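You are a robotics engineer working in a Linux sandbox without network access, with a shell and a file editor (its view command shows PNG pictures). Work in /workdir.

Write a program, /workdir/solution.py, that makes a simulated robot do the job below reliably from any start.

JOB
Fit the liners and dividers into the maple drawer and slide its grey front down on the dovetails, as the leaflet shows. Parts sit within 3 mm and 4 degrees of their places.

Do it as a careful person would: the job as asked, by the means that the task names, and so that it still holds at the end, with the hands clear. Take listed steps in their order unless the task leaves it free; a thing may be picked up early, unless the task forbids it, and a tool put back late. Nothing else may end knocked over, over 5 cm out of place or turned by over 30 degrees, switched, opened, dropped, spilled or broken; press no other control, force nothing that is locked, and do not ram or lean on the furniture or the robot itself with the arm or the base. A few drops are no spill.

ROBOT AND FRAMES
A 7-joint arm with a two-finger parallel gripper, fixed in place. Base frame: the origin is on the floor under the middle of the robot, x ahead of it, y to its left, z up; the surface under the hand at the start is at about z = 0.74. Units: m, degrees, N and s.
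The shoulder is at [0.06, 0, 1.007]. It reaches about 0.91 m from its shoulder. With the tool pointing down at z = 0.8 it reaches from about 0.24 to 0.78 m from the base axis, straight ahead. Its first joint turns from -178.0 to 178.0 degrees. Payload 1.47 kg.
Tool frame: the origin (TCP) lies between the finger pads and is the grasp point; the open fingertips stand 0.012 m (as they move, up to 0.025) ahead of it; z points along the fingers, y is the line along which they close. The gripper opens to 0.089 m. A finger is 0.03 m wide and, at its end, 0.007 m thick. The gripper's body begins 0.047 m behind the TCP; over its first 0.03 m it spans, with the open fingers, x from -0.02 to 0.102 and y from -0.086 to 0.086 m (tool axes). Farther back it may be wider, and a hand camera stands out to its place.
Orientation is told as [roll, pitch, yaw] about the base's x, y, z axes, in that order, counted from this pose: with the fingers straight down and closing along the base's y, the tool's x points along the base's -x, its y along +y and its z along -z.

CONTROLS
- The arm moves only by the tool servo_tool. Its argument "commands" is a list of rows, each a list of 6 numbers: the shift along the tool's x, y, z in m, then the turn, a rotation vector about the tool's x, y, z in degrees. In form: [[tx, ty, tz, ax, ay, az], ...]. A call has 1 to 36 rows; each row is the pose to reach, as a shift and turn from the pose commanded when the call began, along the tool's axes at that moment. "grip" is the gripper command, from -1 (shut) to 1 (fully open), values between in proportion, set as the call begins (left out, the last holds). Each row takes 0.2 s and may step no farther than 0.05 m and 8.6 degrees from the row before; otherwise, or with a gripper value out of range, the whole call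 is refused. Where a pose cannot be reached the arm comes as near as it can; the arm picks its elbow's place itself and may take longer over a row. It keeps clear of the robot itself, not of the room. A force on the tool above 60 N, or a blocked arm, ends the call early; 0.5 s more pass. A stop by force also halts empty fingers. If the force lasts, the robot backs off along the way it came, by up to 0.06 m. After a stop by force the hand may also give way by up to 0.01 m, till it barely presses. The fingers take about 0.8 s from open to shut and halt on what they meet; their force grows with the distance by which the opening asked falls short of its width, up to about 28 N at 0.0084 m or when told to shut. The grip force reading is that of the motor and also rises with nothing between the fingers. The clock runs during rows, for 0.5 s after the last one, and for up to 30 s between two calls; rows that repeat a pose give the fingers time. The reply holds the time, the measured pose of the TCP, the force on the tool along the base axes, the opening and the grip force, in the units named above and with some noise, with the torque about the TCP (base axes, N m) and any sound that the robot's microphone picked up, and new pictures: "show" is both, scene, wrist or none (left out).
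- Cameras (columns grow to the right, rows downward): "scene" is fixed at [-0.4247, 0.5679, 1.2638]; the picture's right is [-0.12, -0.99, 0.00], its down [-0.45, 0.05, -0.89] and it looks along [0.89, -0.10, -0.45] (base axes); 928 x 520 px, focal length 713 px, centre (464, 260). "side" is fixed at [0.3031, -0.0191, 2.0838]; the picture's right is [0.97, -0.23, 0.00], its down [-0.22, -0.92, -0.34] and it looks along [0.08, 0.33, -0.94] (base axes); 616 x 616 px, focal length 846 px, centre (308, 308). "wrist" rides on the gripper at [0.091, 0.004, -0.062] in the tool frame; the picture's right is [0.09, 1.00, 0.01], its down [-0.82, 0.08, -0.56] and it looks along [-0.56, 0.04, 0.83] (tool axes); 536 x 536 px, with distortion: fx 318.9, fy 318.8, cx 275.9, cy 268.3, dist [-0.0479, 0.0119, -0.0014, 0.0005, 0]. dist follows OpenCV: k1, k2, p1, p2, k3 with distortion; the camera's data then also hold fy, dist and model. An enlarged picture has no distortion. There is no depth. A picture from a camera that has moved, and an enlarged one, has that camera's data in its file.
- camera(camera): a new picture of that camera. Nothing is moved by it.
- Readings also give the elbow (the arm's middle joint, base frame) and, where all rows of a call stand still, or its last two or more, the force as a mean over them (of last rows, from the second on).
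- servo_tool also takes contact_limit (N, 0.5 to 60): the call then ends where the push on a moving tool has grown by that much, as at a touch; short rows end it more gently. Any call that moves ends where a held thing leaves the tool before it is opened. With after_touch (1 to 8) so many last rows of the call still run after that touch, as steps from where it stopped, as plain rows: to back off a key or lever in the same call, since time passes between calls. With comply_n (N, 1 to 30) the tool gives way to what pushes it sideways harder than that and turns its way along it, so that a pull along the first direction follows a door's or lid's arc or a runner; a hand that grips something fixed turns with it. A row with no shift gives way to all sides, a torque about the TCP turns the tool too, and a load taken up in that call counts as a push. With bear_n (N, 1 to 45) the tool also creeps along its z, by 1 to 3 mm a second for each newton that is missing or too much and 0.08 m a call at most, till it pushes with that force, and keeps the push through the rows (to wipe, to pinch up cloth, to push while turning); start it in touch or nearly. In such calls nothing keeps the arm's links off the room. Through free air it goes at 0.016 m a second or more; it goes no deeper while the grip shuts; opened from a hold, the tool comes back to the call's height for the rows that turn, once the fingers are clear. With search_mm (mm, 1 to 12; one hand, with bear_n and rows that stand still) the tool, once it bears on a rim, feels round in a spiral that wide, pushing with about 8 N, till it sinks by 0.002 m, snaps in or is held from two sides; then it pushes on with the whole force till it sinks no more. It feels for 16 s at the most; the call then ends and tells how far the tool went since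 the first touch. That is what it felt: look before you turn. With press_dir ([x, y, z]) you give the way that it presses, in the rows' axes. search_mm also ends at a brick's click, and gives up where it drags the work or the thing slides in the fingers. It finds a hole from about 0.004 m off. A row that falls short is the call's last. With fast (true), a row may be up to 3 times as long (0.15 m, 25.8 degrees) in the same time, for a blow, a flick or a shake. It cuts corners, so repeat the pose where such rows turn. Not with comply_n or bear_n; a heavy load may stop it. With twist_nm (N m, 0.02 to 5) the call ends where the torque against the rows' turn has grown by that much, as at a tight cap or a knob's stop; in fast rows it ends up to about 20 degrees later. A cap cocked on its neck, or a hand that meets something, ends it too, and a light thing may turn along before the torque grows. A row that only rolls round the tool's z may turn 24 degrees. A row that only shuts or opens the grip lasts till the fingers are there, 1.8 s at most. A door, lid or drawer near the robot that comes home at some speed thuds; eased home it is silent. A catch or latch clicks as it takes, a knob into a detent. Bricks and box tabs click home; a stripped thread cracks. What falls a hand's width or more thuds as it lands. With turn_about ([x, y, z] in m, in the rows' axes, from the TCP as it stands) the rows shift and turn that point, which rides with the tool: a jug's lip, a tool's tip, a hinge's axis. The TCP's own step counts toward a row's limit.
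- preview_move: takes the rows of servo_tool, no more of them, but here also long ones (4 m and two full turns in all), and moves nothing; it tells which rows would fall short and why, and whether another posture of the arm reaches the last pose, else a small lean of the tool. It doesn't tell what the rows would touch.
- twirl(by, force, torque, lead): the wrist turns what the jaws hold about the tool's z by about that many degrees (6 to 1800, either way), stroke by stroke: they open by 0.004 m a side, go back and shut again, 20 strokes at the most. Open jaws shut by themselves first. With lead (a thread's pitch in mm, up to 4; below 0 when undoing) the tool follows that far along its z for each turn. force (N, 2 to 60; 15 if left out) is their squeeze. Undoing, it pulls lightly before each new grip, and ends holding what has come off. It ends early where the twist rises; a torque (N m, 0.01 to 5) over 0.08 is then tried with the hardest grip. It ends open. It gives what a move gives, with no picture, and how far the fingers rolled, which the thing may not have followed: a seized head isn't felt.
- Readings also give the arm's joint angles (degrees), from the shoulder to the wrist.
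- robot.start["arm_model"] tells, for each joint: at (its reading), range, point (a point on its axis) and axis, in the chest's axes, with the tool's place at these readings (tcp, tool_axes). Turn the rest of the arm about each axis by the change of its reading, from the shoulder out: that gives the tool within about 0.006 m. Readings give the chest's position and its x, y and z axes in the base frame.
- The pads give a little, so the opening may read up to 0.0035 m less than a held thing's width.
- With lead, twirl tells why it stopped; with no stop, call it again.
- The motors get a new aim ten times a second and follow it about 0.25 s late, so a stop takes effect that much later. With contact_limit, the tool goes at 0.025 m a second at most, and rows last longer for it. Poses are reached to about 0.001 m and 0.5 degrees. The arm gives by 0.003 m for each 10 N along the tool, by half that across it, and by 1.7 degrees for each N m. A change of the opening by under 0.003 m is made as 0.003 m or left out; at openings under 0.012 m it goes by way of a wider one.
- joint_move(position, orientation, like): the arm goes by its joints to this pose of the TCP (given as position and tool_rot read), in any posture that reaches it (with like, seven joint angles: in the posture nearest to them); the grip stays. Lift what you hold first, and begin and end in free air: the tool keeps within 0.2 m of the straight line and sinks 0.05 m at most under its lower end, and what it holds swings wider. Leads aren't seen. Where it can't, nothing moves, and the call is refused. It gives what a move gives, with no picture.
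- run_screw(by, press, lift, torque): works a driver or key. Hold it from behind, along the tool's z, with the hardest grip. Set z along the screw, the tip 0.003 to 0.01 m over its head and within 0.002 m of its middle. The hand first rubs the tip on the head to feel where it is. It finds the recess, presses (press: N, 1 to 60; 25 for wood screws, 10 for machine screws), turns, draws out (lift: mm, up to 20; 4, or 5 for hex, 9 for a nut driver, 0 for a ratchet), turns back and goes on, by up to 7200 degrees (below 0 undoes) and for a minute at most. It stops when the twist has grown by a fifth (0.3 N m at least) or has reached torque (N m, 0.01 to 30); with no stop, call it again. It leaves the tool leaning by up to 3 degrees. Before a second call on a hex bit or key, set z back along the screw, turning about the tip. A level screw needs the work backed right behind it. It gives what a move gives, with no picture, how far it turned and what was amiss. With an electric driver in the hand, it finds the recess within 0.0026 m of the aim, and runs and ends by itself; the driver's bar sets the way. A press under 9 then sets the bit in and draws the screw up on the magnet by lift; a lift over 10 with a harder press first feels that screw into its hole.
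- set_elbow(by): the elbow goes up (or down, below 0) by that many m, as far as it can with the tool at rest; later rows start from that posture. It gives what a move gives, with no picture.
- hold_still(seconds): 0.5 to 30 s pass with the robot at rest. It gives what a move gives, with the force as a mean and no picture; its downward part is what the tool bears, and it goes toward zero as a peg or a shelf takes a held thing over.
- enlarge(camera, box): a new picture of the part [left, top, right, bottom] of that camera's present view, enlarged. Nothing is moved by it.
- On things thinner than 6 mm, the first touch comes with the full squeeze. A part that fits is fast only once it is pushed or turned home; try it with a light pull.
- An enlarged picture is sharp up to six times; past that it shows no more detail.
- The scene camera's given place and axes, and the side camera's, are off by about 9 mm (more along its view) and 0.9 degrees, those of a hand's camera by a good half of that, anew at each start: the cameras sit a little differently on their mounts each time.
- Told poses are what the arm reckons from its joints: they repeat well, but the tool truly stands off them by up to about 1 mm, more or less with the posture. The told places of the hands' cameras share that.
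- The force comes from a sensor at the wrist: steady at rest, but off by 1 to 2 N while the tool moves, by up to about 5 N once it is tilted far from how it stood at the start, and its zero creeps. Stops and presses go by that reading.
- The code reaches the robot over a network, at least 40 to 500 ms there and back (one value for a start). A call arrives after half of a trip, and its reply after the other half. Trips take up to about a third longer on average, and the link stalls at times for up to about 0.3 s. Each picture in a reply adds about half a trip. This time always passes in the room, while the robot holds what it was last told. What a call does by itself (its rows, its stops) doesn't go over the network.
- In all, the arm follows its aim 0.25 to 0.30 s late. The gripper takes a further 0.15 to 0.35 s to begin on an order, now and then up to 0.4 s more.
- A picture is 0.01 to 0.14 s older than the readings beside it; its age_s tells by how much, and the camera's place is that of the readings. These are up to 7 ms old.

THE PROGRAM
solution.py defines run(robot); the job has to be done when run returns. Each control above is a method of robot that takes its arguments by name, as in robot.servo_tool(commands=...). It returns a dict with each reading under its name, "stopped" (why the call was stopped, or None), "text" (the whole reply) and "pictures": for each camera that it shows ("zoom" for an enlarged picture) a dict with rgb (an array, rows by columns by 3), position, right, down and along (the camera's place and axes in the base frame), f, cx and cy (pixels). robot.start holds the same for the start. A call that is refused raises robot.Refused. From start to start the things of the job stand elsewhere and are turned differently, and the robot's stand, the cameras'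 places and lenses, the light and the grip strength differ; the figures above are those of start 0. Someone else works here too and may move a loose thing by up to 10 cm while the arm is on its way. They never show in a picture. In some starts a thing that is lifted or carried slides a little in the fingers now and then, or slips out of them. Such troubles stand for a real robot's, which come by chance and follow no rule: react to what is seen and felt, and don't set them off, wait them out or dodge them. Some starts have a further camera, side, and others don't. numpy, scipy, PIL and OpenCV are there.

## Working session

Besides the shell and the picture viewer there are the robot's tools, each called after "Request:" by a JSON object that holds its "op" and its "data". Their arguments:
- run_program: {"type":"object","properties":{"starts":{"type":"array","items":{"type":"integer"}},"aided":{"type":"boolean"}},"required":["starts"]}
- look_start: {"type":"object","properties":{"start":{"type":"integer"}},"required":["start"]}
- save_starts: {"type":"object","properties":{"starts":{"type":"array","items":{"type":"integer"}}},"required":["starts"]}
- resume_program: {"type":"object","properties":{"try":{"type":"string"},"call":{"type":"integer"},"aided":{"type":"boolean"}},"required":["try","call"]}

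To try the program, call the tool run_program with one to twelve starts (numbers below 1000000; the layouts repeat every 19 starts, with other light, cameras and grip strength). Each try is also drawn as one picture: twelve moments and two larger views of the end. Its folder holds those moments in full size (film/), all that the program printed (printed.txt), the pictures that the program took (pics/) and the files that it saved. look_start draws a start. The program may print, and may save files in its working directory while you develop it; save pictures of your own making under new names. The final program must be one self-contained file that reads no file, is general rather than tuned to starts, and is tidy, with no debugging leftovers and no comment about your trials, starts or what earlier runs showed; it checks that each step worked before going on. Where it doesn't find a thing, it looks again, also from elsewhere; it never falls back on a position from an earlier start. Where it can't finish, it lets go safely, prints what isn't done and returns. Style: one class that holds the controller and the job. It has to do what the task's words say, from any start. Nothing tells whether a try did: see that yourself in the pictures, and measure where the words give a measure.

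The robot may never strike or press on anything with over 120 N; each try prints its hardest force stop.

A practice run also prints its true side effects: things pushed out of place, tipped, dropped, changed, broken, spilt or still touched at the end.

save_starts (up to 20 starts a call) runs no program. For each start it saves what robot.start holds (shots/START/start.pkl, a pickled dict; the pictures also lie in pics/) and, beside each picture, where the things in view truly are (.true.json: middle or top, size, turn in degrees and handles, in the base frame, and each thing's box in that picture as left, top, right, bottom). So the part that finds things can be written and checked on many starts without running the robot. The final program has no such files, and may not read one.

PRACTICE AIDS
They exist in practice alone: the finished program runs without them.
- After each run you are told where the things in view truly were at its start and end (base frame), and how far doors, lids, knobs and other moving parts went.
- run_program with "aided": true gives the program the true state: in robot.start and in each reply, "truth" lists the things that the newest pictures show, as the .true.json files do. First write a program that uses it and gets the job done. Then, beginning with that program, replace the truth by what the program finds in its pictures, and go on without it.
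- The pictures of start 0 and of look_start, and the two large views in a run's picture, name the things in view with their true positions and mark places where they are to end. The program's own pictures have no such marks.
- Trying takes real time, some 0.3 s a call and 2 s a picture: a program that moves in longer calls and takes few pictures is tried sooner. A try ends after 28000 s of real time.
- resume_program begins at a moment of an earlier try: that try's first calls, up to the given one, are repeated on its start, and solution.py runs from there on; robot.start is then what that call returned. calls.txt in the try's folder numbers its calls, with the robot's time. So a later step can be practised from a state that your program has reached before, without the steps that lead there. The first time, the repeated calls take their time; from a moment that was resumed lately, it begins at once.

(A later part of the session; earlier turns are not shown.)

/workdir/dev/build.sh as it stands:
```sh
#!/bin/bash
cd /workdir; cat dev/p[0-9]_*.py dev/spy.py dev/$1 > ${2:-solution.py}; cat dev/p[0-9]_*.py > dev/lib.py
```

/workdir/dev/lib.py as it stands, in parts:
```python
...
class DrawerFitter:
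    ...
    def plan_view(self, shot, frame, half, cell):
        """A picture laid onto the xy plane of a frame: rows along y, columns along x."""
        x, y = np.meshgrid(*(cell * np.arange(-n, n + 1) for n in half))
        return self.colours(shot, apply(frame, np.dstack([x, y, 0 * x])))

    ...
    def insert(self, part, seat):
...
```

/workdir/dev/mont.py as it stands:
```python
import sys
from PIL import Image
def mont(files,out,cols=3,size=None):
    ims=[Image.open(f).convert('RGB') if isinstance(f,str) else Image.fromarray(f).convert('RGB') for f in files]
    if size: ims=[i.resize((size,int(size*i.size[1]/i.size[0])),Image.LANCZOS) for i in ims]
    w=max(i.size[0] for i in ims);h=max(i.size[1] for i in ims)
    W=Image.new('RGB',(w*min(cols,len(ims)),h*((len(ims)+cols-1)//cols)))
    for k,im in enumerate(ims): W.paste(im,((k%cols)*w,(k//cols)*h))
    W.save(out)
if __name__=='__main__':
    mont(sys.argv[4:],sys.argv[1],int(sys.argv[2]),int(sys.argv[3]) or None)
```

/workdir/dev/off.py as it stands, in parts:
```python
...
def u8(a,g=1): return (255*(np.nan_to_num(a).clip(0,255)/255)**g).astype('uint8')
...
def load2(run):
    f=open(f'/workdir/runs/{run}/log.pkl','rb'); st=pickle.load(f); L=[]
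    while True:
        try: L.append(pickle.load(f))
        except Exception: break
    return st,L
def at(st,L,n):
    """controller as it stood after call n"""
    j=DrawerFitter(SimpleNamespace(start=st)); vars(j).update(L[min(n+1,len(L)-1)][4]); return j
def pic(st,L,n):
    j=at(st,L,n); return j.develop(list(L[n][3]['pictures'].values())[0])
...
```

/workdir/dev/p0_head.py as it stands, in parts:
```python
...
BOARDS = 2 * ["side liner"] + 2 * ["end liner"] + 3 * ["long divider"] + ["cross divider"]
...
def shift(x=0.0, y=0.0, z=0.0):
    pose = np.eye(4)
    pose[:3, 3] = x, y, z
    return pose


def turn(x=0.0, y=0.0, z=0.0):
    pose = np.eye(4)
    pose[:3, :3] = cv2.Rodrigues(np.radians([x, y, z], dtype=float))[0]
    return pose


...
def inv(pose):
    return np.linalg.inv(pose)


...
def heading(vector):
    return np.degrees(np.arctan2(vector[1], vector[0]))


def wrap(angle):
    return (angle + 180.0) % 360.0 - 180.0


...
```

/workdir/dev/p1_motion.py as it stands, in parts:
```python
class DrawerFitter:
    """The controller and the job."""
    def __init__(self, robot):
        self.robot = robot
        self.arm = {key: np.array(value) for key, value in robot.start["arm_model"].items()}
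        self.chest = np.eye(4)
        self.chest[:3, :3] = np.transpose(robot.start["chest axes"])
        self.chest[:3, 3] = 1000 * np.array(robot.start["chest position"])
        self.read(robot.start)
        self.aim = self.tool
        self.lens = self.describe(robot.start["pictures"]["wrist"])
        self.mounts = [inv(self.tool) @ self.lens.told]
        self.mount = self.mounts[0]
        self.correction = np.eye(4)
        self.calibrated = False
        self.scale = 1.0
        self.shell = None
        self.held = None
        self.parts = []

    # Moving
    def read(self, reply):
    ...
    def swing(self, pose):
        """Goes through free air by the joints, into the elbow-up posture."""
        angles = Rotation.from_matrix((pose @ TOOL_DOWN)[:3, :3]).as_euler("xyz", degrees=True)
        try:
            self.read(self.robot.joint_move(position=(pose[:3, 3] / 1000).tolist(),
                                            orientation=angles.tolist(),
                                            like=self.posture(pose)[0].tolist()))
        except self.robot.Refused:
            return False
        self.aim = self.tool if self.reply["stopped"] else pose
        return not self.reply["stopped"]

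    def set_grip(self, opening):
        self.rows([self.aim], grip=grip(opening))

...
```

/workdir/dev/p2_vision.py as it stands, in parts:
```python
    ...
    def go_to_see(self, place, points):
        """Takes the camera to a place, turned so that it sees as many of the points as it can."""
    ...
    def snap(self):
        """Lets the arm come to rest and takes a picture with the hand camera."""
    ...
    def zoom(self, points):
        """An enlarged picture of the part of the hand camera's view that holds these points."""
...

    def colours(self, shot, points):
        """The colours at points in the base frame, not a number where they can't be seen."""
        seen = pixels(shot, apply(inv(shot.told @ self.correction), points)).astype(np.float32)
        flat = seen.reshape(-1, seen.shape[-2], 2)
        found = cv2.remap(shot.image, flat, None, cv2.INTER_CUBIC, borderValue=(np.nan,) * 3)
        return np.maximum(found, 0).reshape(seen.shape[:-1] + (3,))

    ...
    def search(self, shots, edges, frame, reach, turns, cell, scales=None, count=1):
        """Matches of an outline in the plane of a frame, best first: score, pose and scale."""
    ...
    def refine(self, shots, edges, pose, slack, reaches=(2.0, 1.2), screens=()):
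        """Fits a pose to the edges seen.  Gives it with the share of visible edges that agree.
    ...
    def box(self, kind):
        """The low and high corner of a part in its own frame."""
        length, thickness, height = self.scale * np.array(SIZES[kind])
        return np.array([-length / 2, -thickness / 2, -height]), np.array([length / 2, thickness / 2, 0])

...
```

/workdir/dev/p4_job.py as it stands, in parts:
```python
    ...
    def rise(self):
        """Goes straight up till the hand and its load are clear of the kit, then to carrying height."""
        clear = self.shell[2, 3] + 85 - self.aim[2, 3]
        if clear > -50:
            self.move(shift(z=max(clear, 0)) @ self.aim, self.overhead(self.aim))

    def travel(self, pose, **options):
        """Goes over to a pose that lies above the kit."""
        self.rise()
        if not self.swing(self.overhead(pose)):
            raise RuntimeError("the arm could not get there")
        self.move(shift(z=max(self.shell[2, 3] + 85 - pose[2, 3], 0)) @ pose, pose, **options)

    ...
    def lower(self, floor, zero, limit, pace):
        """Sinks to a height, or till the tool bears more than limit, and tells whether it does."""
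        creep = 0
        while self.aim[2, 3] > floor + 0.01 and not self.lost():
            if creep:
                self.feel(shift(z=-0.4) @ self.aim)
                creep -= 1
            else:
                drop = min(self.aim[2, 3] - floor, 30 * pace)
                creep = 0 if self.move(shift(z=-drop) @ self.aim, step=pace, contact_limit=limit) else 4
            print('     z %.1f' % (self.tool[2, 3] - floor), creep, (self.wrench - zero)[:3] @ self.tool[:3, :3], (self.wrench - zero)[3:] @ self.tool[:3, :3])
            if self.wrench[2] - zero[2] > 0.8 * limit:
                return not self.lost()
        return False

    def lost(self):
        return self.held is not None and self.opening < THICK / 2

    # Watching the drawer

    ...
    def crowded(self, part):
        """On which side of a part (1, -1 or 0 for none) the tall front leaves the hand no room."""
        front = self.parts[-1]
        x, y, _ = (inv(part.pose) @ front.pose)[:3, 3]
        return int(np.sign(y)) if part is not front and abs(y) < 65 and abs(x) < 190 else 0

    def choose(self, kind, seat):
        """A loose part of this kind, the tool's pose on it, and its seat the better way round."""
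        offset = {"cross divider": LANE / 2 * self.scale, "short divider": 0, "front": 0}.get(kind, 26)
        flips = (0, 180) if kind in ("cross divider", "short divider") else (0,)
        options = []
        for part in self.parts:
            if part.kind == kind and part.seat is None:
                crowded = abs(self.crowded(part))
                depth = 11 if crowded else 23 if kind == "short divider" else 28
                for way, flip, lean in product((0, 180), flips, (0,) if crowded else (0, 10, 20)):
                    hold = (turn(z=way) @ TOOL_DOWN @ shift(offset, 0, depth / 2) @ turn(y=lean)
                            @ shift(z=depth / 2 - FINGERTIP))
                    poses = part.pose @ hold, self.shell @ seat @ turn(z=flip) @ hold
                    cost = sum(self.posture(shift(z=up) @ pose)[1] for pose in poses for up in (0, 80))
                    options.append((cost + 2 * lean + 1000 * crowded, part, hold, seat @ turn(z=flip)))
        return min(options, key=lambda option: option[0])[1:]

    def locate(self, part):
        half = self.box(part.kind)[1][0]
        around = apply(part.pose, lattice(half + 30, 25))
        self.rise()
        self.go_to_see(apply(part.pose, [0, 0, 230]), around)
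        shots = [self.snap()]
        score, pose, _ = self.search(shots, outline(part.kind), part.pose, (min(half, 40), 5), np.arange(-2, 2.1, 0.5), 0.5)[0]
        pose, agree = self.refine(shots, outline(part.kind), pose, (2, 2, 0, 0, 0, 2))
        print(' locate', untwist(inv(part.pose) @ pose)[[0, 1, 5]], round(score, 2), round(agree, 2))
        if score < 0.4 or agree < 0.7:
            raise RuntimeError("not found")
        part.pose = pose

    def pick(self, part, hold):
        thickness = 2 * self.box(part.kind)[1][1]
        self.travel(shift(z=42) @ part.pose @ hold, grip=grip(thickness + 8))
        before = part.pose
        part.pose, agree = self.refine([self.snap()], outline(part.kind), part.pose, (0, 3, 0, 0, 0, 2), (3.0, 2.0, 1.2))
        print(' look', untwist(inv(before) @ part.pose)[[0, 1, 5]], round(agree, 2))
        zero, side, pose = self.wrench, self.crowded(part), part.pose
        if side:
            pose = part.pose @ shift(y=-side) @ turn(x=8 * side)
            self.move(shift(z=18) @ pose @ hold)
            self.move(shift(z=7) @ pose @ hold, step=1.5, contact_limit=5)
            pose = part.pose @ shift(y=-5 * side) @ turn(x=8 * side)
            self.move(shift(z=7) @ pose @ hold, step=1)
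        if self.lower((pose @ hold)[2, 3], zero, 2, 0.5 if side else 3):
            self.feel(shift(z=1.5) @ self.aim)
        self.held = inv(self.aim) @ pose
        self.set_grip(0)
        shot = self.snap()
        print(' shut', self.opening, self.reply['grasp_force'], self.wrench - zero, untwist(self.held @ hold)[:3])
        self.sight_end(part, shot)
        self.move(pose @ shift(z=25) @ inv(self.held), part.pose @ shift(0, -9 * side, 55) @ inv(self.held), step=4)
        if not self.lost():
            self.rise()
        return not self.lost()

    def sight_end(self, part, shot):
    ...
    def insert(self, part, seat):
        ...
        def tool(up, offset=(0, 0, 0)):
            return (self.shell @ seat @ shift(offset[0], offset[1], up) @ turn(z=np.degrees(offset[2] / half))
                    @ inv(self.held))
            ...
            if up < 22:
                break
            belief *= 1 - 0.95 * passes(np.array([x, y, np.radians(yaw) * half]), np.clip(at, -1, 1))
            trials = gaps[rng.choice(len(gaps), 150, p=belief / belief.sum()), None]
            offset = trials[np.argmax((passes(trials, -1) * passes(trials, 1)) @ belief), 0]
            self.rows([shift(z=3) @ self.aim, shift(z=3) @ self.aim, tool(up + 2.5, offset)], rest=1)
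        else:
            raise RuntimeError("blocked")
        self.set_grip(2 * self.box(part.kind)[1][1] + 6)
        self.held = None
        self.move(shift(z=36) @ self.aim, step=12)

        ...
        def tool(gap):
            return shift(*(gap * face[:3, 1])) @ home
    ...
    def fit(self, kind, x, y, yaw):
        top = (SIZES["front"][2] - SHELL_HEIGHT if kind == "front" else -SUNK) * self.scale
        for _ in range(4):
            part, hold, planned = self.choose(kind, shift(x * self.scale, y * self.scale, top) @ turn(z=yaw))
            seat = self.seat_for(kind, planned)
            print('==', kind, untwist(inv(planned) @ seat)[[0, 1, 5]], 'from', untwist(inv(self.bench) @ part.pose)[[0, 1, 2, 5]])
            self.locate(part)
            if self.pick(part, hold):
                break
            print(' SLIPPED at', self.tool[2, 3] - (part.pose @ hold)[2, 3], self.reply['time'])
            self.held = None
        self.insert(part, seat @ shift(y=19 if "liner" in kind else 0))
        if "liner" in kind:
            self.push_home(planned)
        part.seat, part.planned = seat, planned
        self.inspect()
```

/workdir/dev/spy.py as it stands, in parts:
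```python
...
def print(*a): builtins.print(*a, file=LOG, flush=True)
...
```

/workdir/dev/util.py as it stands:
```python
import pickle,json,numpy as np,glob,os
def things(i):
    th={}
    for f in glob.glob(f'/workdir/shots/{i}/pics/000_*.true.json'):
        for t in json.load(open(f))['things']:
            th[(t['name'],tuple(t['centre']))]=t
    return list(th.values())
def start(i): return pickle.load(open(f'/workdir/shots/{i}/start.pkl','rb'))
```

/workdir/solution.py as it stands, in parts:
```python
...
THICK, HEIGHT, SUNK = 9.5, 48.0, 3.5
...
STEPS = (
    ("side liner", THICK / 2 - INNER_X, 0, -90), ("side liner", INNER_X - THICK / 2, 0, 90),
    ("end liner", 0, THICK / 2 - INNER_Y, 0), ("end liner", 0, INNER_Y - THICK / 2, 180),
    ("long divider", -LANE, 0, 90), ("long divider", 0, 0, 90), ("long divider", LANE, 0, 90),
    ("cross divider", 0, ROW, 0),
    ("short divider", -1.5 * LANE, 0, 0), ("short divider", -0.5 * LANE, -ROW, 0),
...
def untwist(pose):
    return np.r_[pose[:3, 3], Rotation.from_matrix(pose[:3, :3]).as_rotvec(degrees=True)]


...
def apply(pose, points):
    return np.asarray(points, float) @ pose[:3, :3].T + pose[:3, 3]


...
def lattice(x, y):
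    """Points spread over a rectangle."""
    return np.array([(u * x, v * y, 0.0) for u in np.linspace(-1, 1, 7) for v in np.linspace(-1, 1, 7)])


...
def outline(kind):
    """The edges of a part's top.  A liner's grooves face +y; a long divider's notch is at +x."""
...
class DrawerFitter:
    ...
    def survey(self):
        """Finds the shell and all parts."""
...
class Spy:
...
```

```bash
cd /workdir; python3 - <<'E'
import sys; sys.path.insert(0,'dev')
from off import *
ims=[]
for r,side,pickn in (('012_start4',-1,-1),('012_start13',1,-1),('012_start8',1,-1)):
    st,L=load2(r)
    n0=[i for i,l in enumerate(L) if l[4]['parts']][0]; S=L[n0][4]
    ns=[n for n,l in enumerate(L) if l[0].endswith('locate/snap/rows')]; n=ns[pickn]
    j=at(st,L,n); s=pic(st,L,n)
    B=j.bench; P=np.array([(inv(B)@p.pose)[:3,3] for p in S['parts'] if p.kind in BOARDS]); P=P[P[:,1]*side>0]
    yaw=np.median([wrap(2*heading((inv(B)@p.pose)[:3,0]))/2 for p in S['parts']])
    F=B@shift(np.median(P[:,0]),P[:,1].mean(),np.median(P[:,2])-48*j.scale)@turn(z=yaw)
    print(r,j.scale,F[2,3]-(j.shell[2,3]-61.5*j.scale))
    for z in (0,16):
        v=u8(j.plan_view(s,F@shift(z=z),(380,260),0.5*j.scale))[::-1].copy()
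        for x in range(-180,181,20): cv2.line(v,(380+2*x,0),(380+2*x,520),(0,0,255) if x%100==0 else (0,160,255),1)
        for y in range(-120,121,20): cv2.line(v,(0,260-2*y),(760,260-2*y),(0,0,255) if y%100==0 else (0,160,255),1)
        ims.append(v)
    del L
mont(ims,'/tmp/a.png',2)
E
```

```text
012_start4 0.9953920557478104 5.775215013957222
012_start13 1.0044359095168802 6.177303530565041
012_start8 0.986926572869056 6.236694259526757
```

View /tmp/a.png

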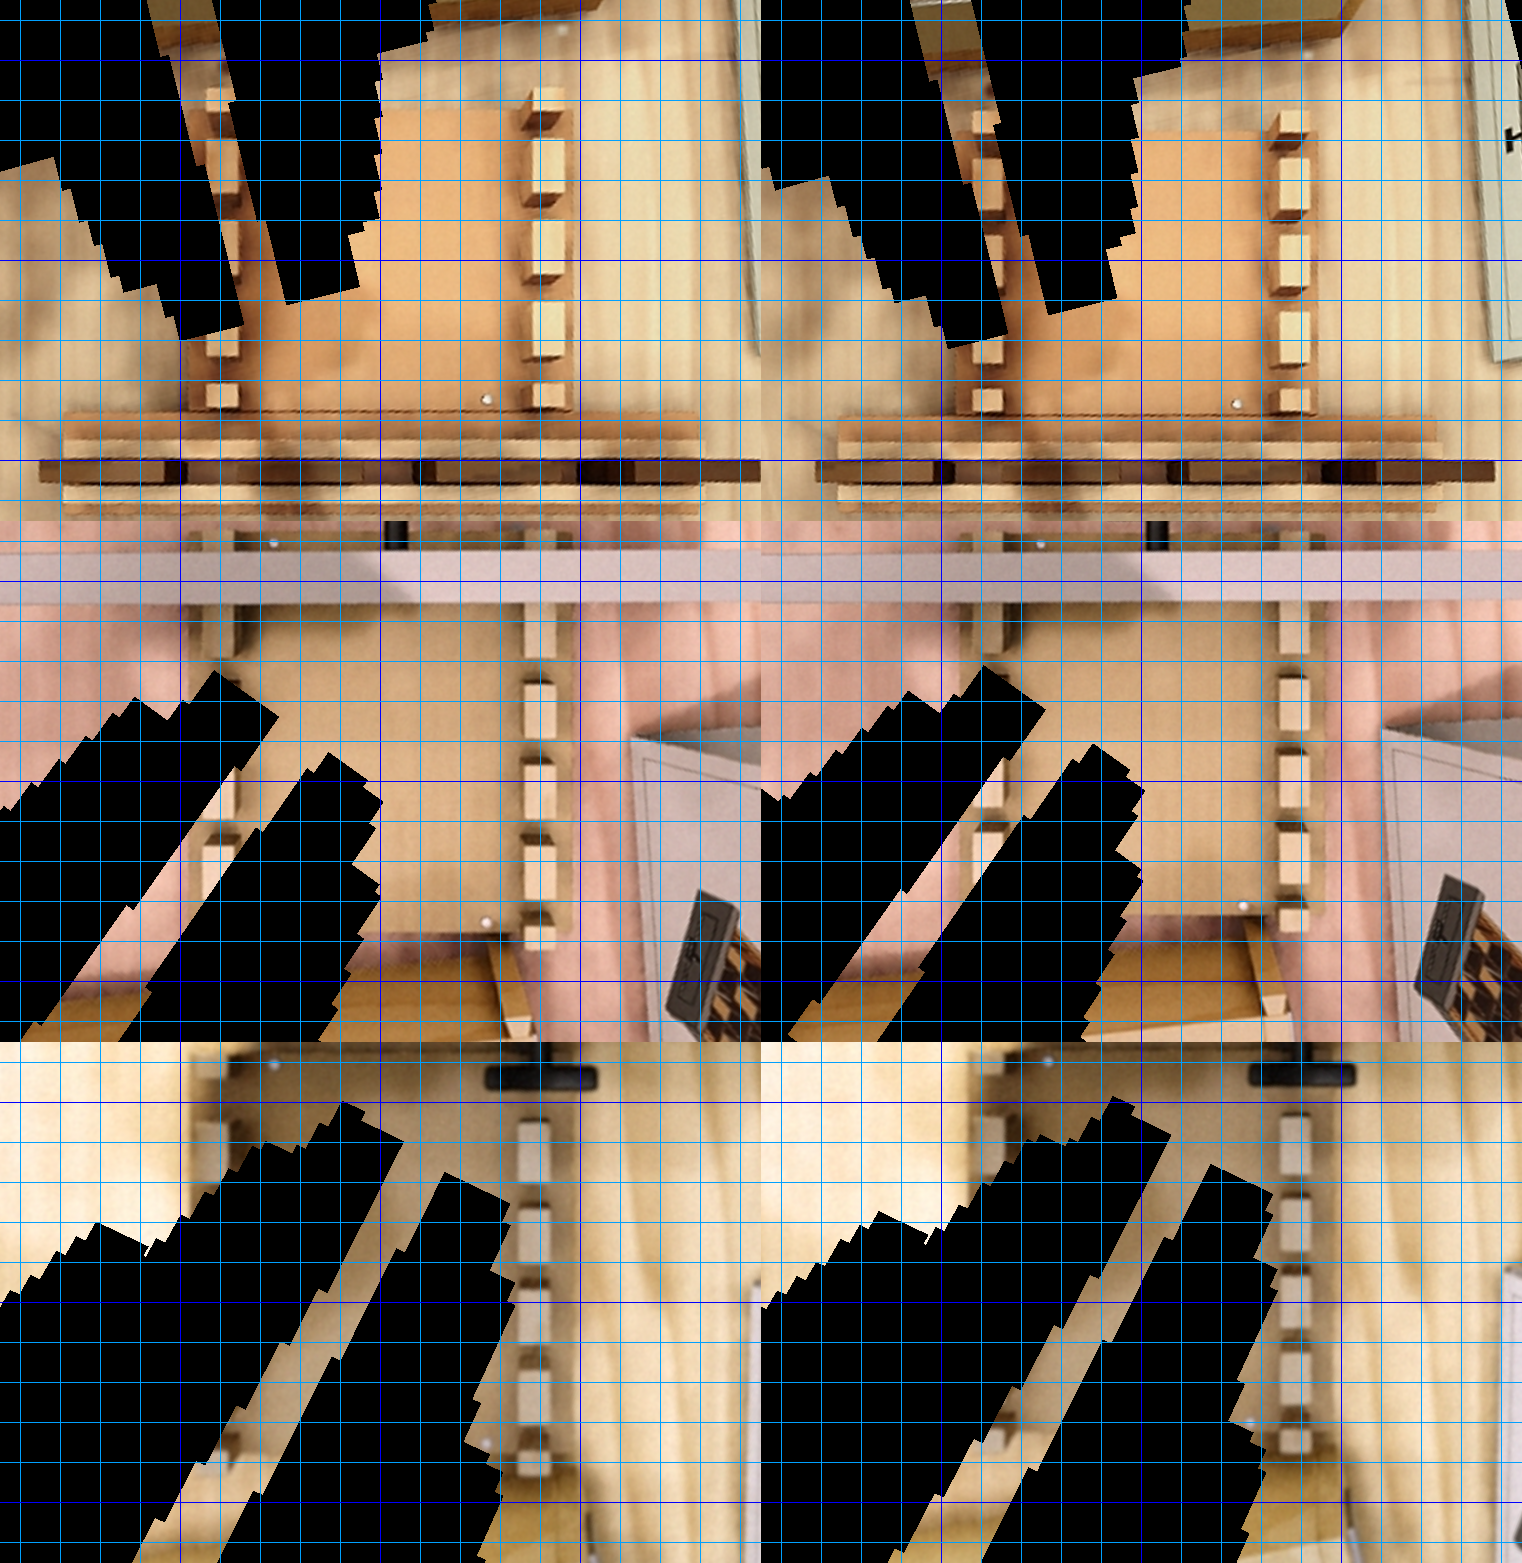

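```bash
cd /workdir; cp -r dev dev_012; python3 - <<'E'
import re
p='dev/p2_vision.py'; s=open(p).read()
s=s.replace('''    def colours(self, shot, points):''','''    def views(self, frame, spots, half):
        """Plain and enlarged pictures of a rectangle in a frame, from spots in that frame."""
        shots = []
        self.rise()
        for spot in spots:
            if self.go_to_see(apply(frame, spot), apply(frame, lattice(half[0] + 15, half[1] + 5))):
                shots += [self.snap(), self.zoom(apply(frame, lattice(*half)))]
        if not shots:
            raise RuntimeError("the camera could not be taken there")
        return shots

    def colours(self, shot, points):''')
open(p,'w').write(s)
p='dev/p1_motion.py'; s=open(p).read()
s=s.replace('''            self.aim = self.tool
        return arrived
''','''            self.aim = self.tool
        self.check_hold()
        return arrived

    def check_hold(self):
        if self.held is not None and self.opening < THICK / 2:
            self.held = None
            raise RuntimeError("it slipped out of the fingers")
''')
s=s.replace('''        self.aim = self.tool if self.reply["stopped"] else pose
''','''        self.aim = self.tool if self.reply["stopped"] else pose
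        self.check_hold()
''')
open(p,'w').write(s)
p='dev/p4_job.py'; s=open(p).read()
a=s.index('    def locate('); b=s.index('    def pick(')
s=s[:a]+'''    def locate(self, part):
        half, edges = self.box(part.kind)[1][0], outline(part.kind)
        away = self.crowded(part)
        spots = [(way * 35, way * 30 if not away else way * 10 - 15 * away, 220) for way in (1, -1)]
        shots = self.views(part.pose, spots, (half + 20, 25))
        turns = np.linspace(-1, 1, 7) * np.degrees(1.5 / half)
        near = self.search(shots, edges, part.pose, 1, [0], 0.5)[0][0]
        score, pose, _ = self.search(shots, edges, part.pose, (min(half, 40), 4), turns, 0.5)[0]
        pose, agree = self.refine(shots, edges, pose, (2, 2, 0.5, 0, 0, 2), (1.5, 1.0))
        print(' locate', untwist(inv(part.pose) @ pose)[[0, 1, 2, 5]], round(near, 2), round(score, 2), round(agree, 2))
        if score < 0.35 or agree < 0.55:
            raise RuntimeError("not found")
        part.pose = pose

'''+s[b:]
s=s.replace("outline(part.kind), part.pose, (0, 3, 0, 0, 0, 2), (3.0, 2.0, 1.2))","outline(part.kind), part.pose, (0, 1, 0, 0, 0, 0), (1.5, 1.0))")
s=s.replace('''        if not self.lost():
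            self.rise()
        return not self.lost()
''','''        self.rise()
''')
s=s.replace(" and not self.lost():",":").replace("return not self.lost()","return True")
s=s.replace('''    def lost(self):
        return self.held is not None and self.opening < THICK / 2

''','')
s=s.replace('''            if self.pick(part, hold):
                break
            print(' SLIPPED at', self.tool[2, 3] - (part.pose @ hold)[2, 3], self.reply['time'])
            self.held = None
''','''            self.current = part, seat
            try:
                self.pick(part, hold)
                break
            except RuntimeError as error:
                print(' SLIPPED at', error, self.tool[2, 3] - (part.pose @ hold)[2, 3], self.reply['time'])
''')
s=s.replace('''            self.locate(part)
            self.current''','''            self.current = part, seat
            self.locate(part)
            self.current''').replace('''            self.locate(part)
            self.current = part, seat
''','''            self.locate(part)
''')
s=s.replace('''depth = 11 if crowded else 23 if kind == "short divider" else 28''','''depth = 11 if crowded else 28''')
s=s.replace('''        self.set_grip(2 * self.box(part.kind)[1][1] + 6)
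        self.held = None
''','''        self.held = None
        self.set_grip(2 * self.box(part.kind)[1][1] + 6)
''')
open(p,'w').write(s)
E
cat > dev/tail_a.py <<'E'
def record(j, spy, part, seat):
    """views along the path and around the true place"""
    j.held = None
    j.rise(); j.set_grip(0)
    a, b = part.pose[:3, 3], (j.shell @ seat)[:3, 3]
    F = shift(*((a + b) / 2)[:2], j.shell[2, 3] - 30) @ turn(z=heading(b - a)); d = np.linalg.norm((a - b)[:2]) / 2
    n0 = spy.n
    for x, y in ((-d, -60), (0, -60), (d, -60), (d, 60), (0, 60), (-d, 60)):
        if j.go_to_see(apply(F, [x * 0.8, y, 330]), apply(F, lattice(170, 170) + [x, 0, 0])): j.snap()
    known = [(p.kind, (j.shell @ p.seat if p.seat is not None else p.pose)[:3, 3]) for p in j.parts if p is not part]
    T = [t for t in j.reply['truth'] if part.kind in t['name']]
    t = max(T, key=lambda t: min([np.linalg.norm(1000 * np.array(t['centre']) + [0, 0, 24] - q) for k, q in known if k == part.kind] + [999]))
    c = 1000 * np.array(t['centre']); n1 = spy.n
    G = shift(*c) @ turn(z=t['yaw']); h = j.box(part.kind)[1][0]
    j.views(G, [(60, 70, 240), (-60, 70, 240), (-60, -70, 240), (60, -70, 240)], (h + 15, 45))
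    print('RECORD', j.parts.index(part) if False else [p is part for p in j.parts].index(True), n0, n1, spy.n, t)
    return c


def run(robot):
    spy = Spy(robot); j = spy.j = DrawerFitter(spy); t0 = time.time()
    try:
        j.survey()
        for step in STEPS:
            print('call', spy.n, 't', j.reply['time'], 'real', round(time.time() - t0))
            j.fit(*step)
    except Exception:
        print(traceback.format_exc()[-300:])
        print('call', spy.n, 't', j.reply['time'])
        if j.held is None: record(j, spy, *j.current)
E
dev/build.sh tail_a.py; python3 -c "import ast;ast.parse(open('solution.py').read())"; grep -n 'lost' solution.py; df -h /workdir | tail -1; du -sh runs
```

```text
339:            lost = ((seen < 12) | (seen > self.lens.size - 12)).any(axis=1) | self.hidden_by_hand(rays)
340:            return awkward + 60 * lost.mean() + np.abs(joints - self.joints).max() / 60
891:                raise RuntimeError("lost")
/dev/vda        252G  5.2G   76G   7% /
3.6G	runs
```

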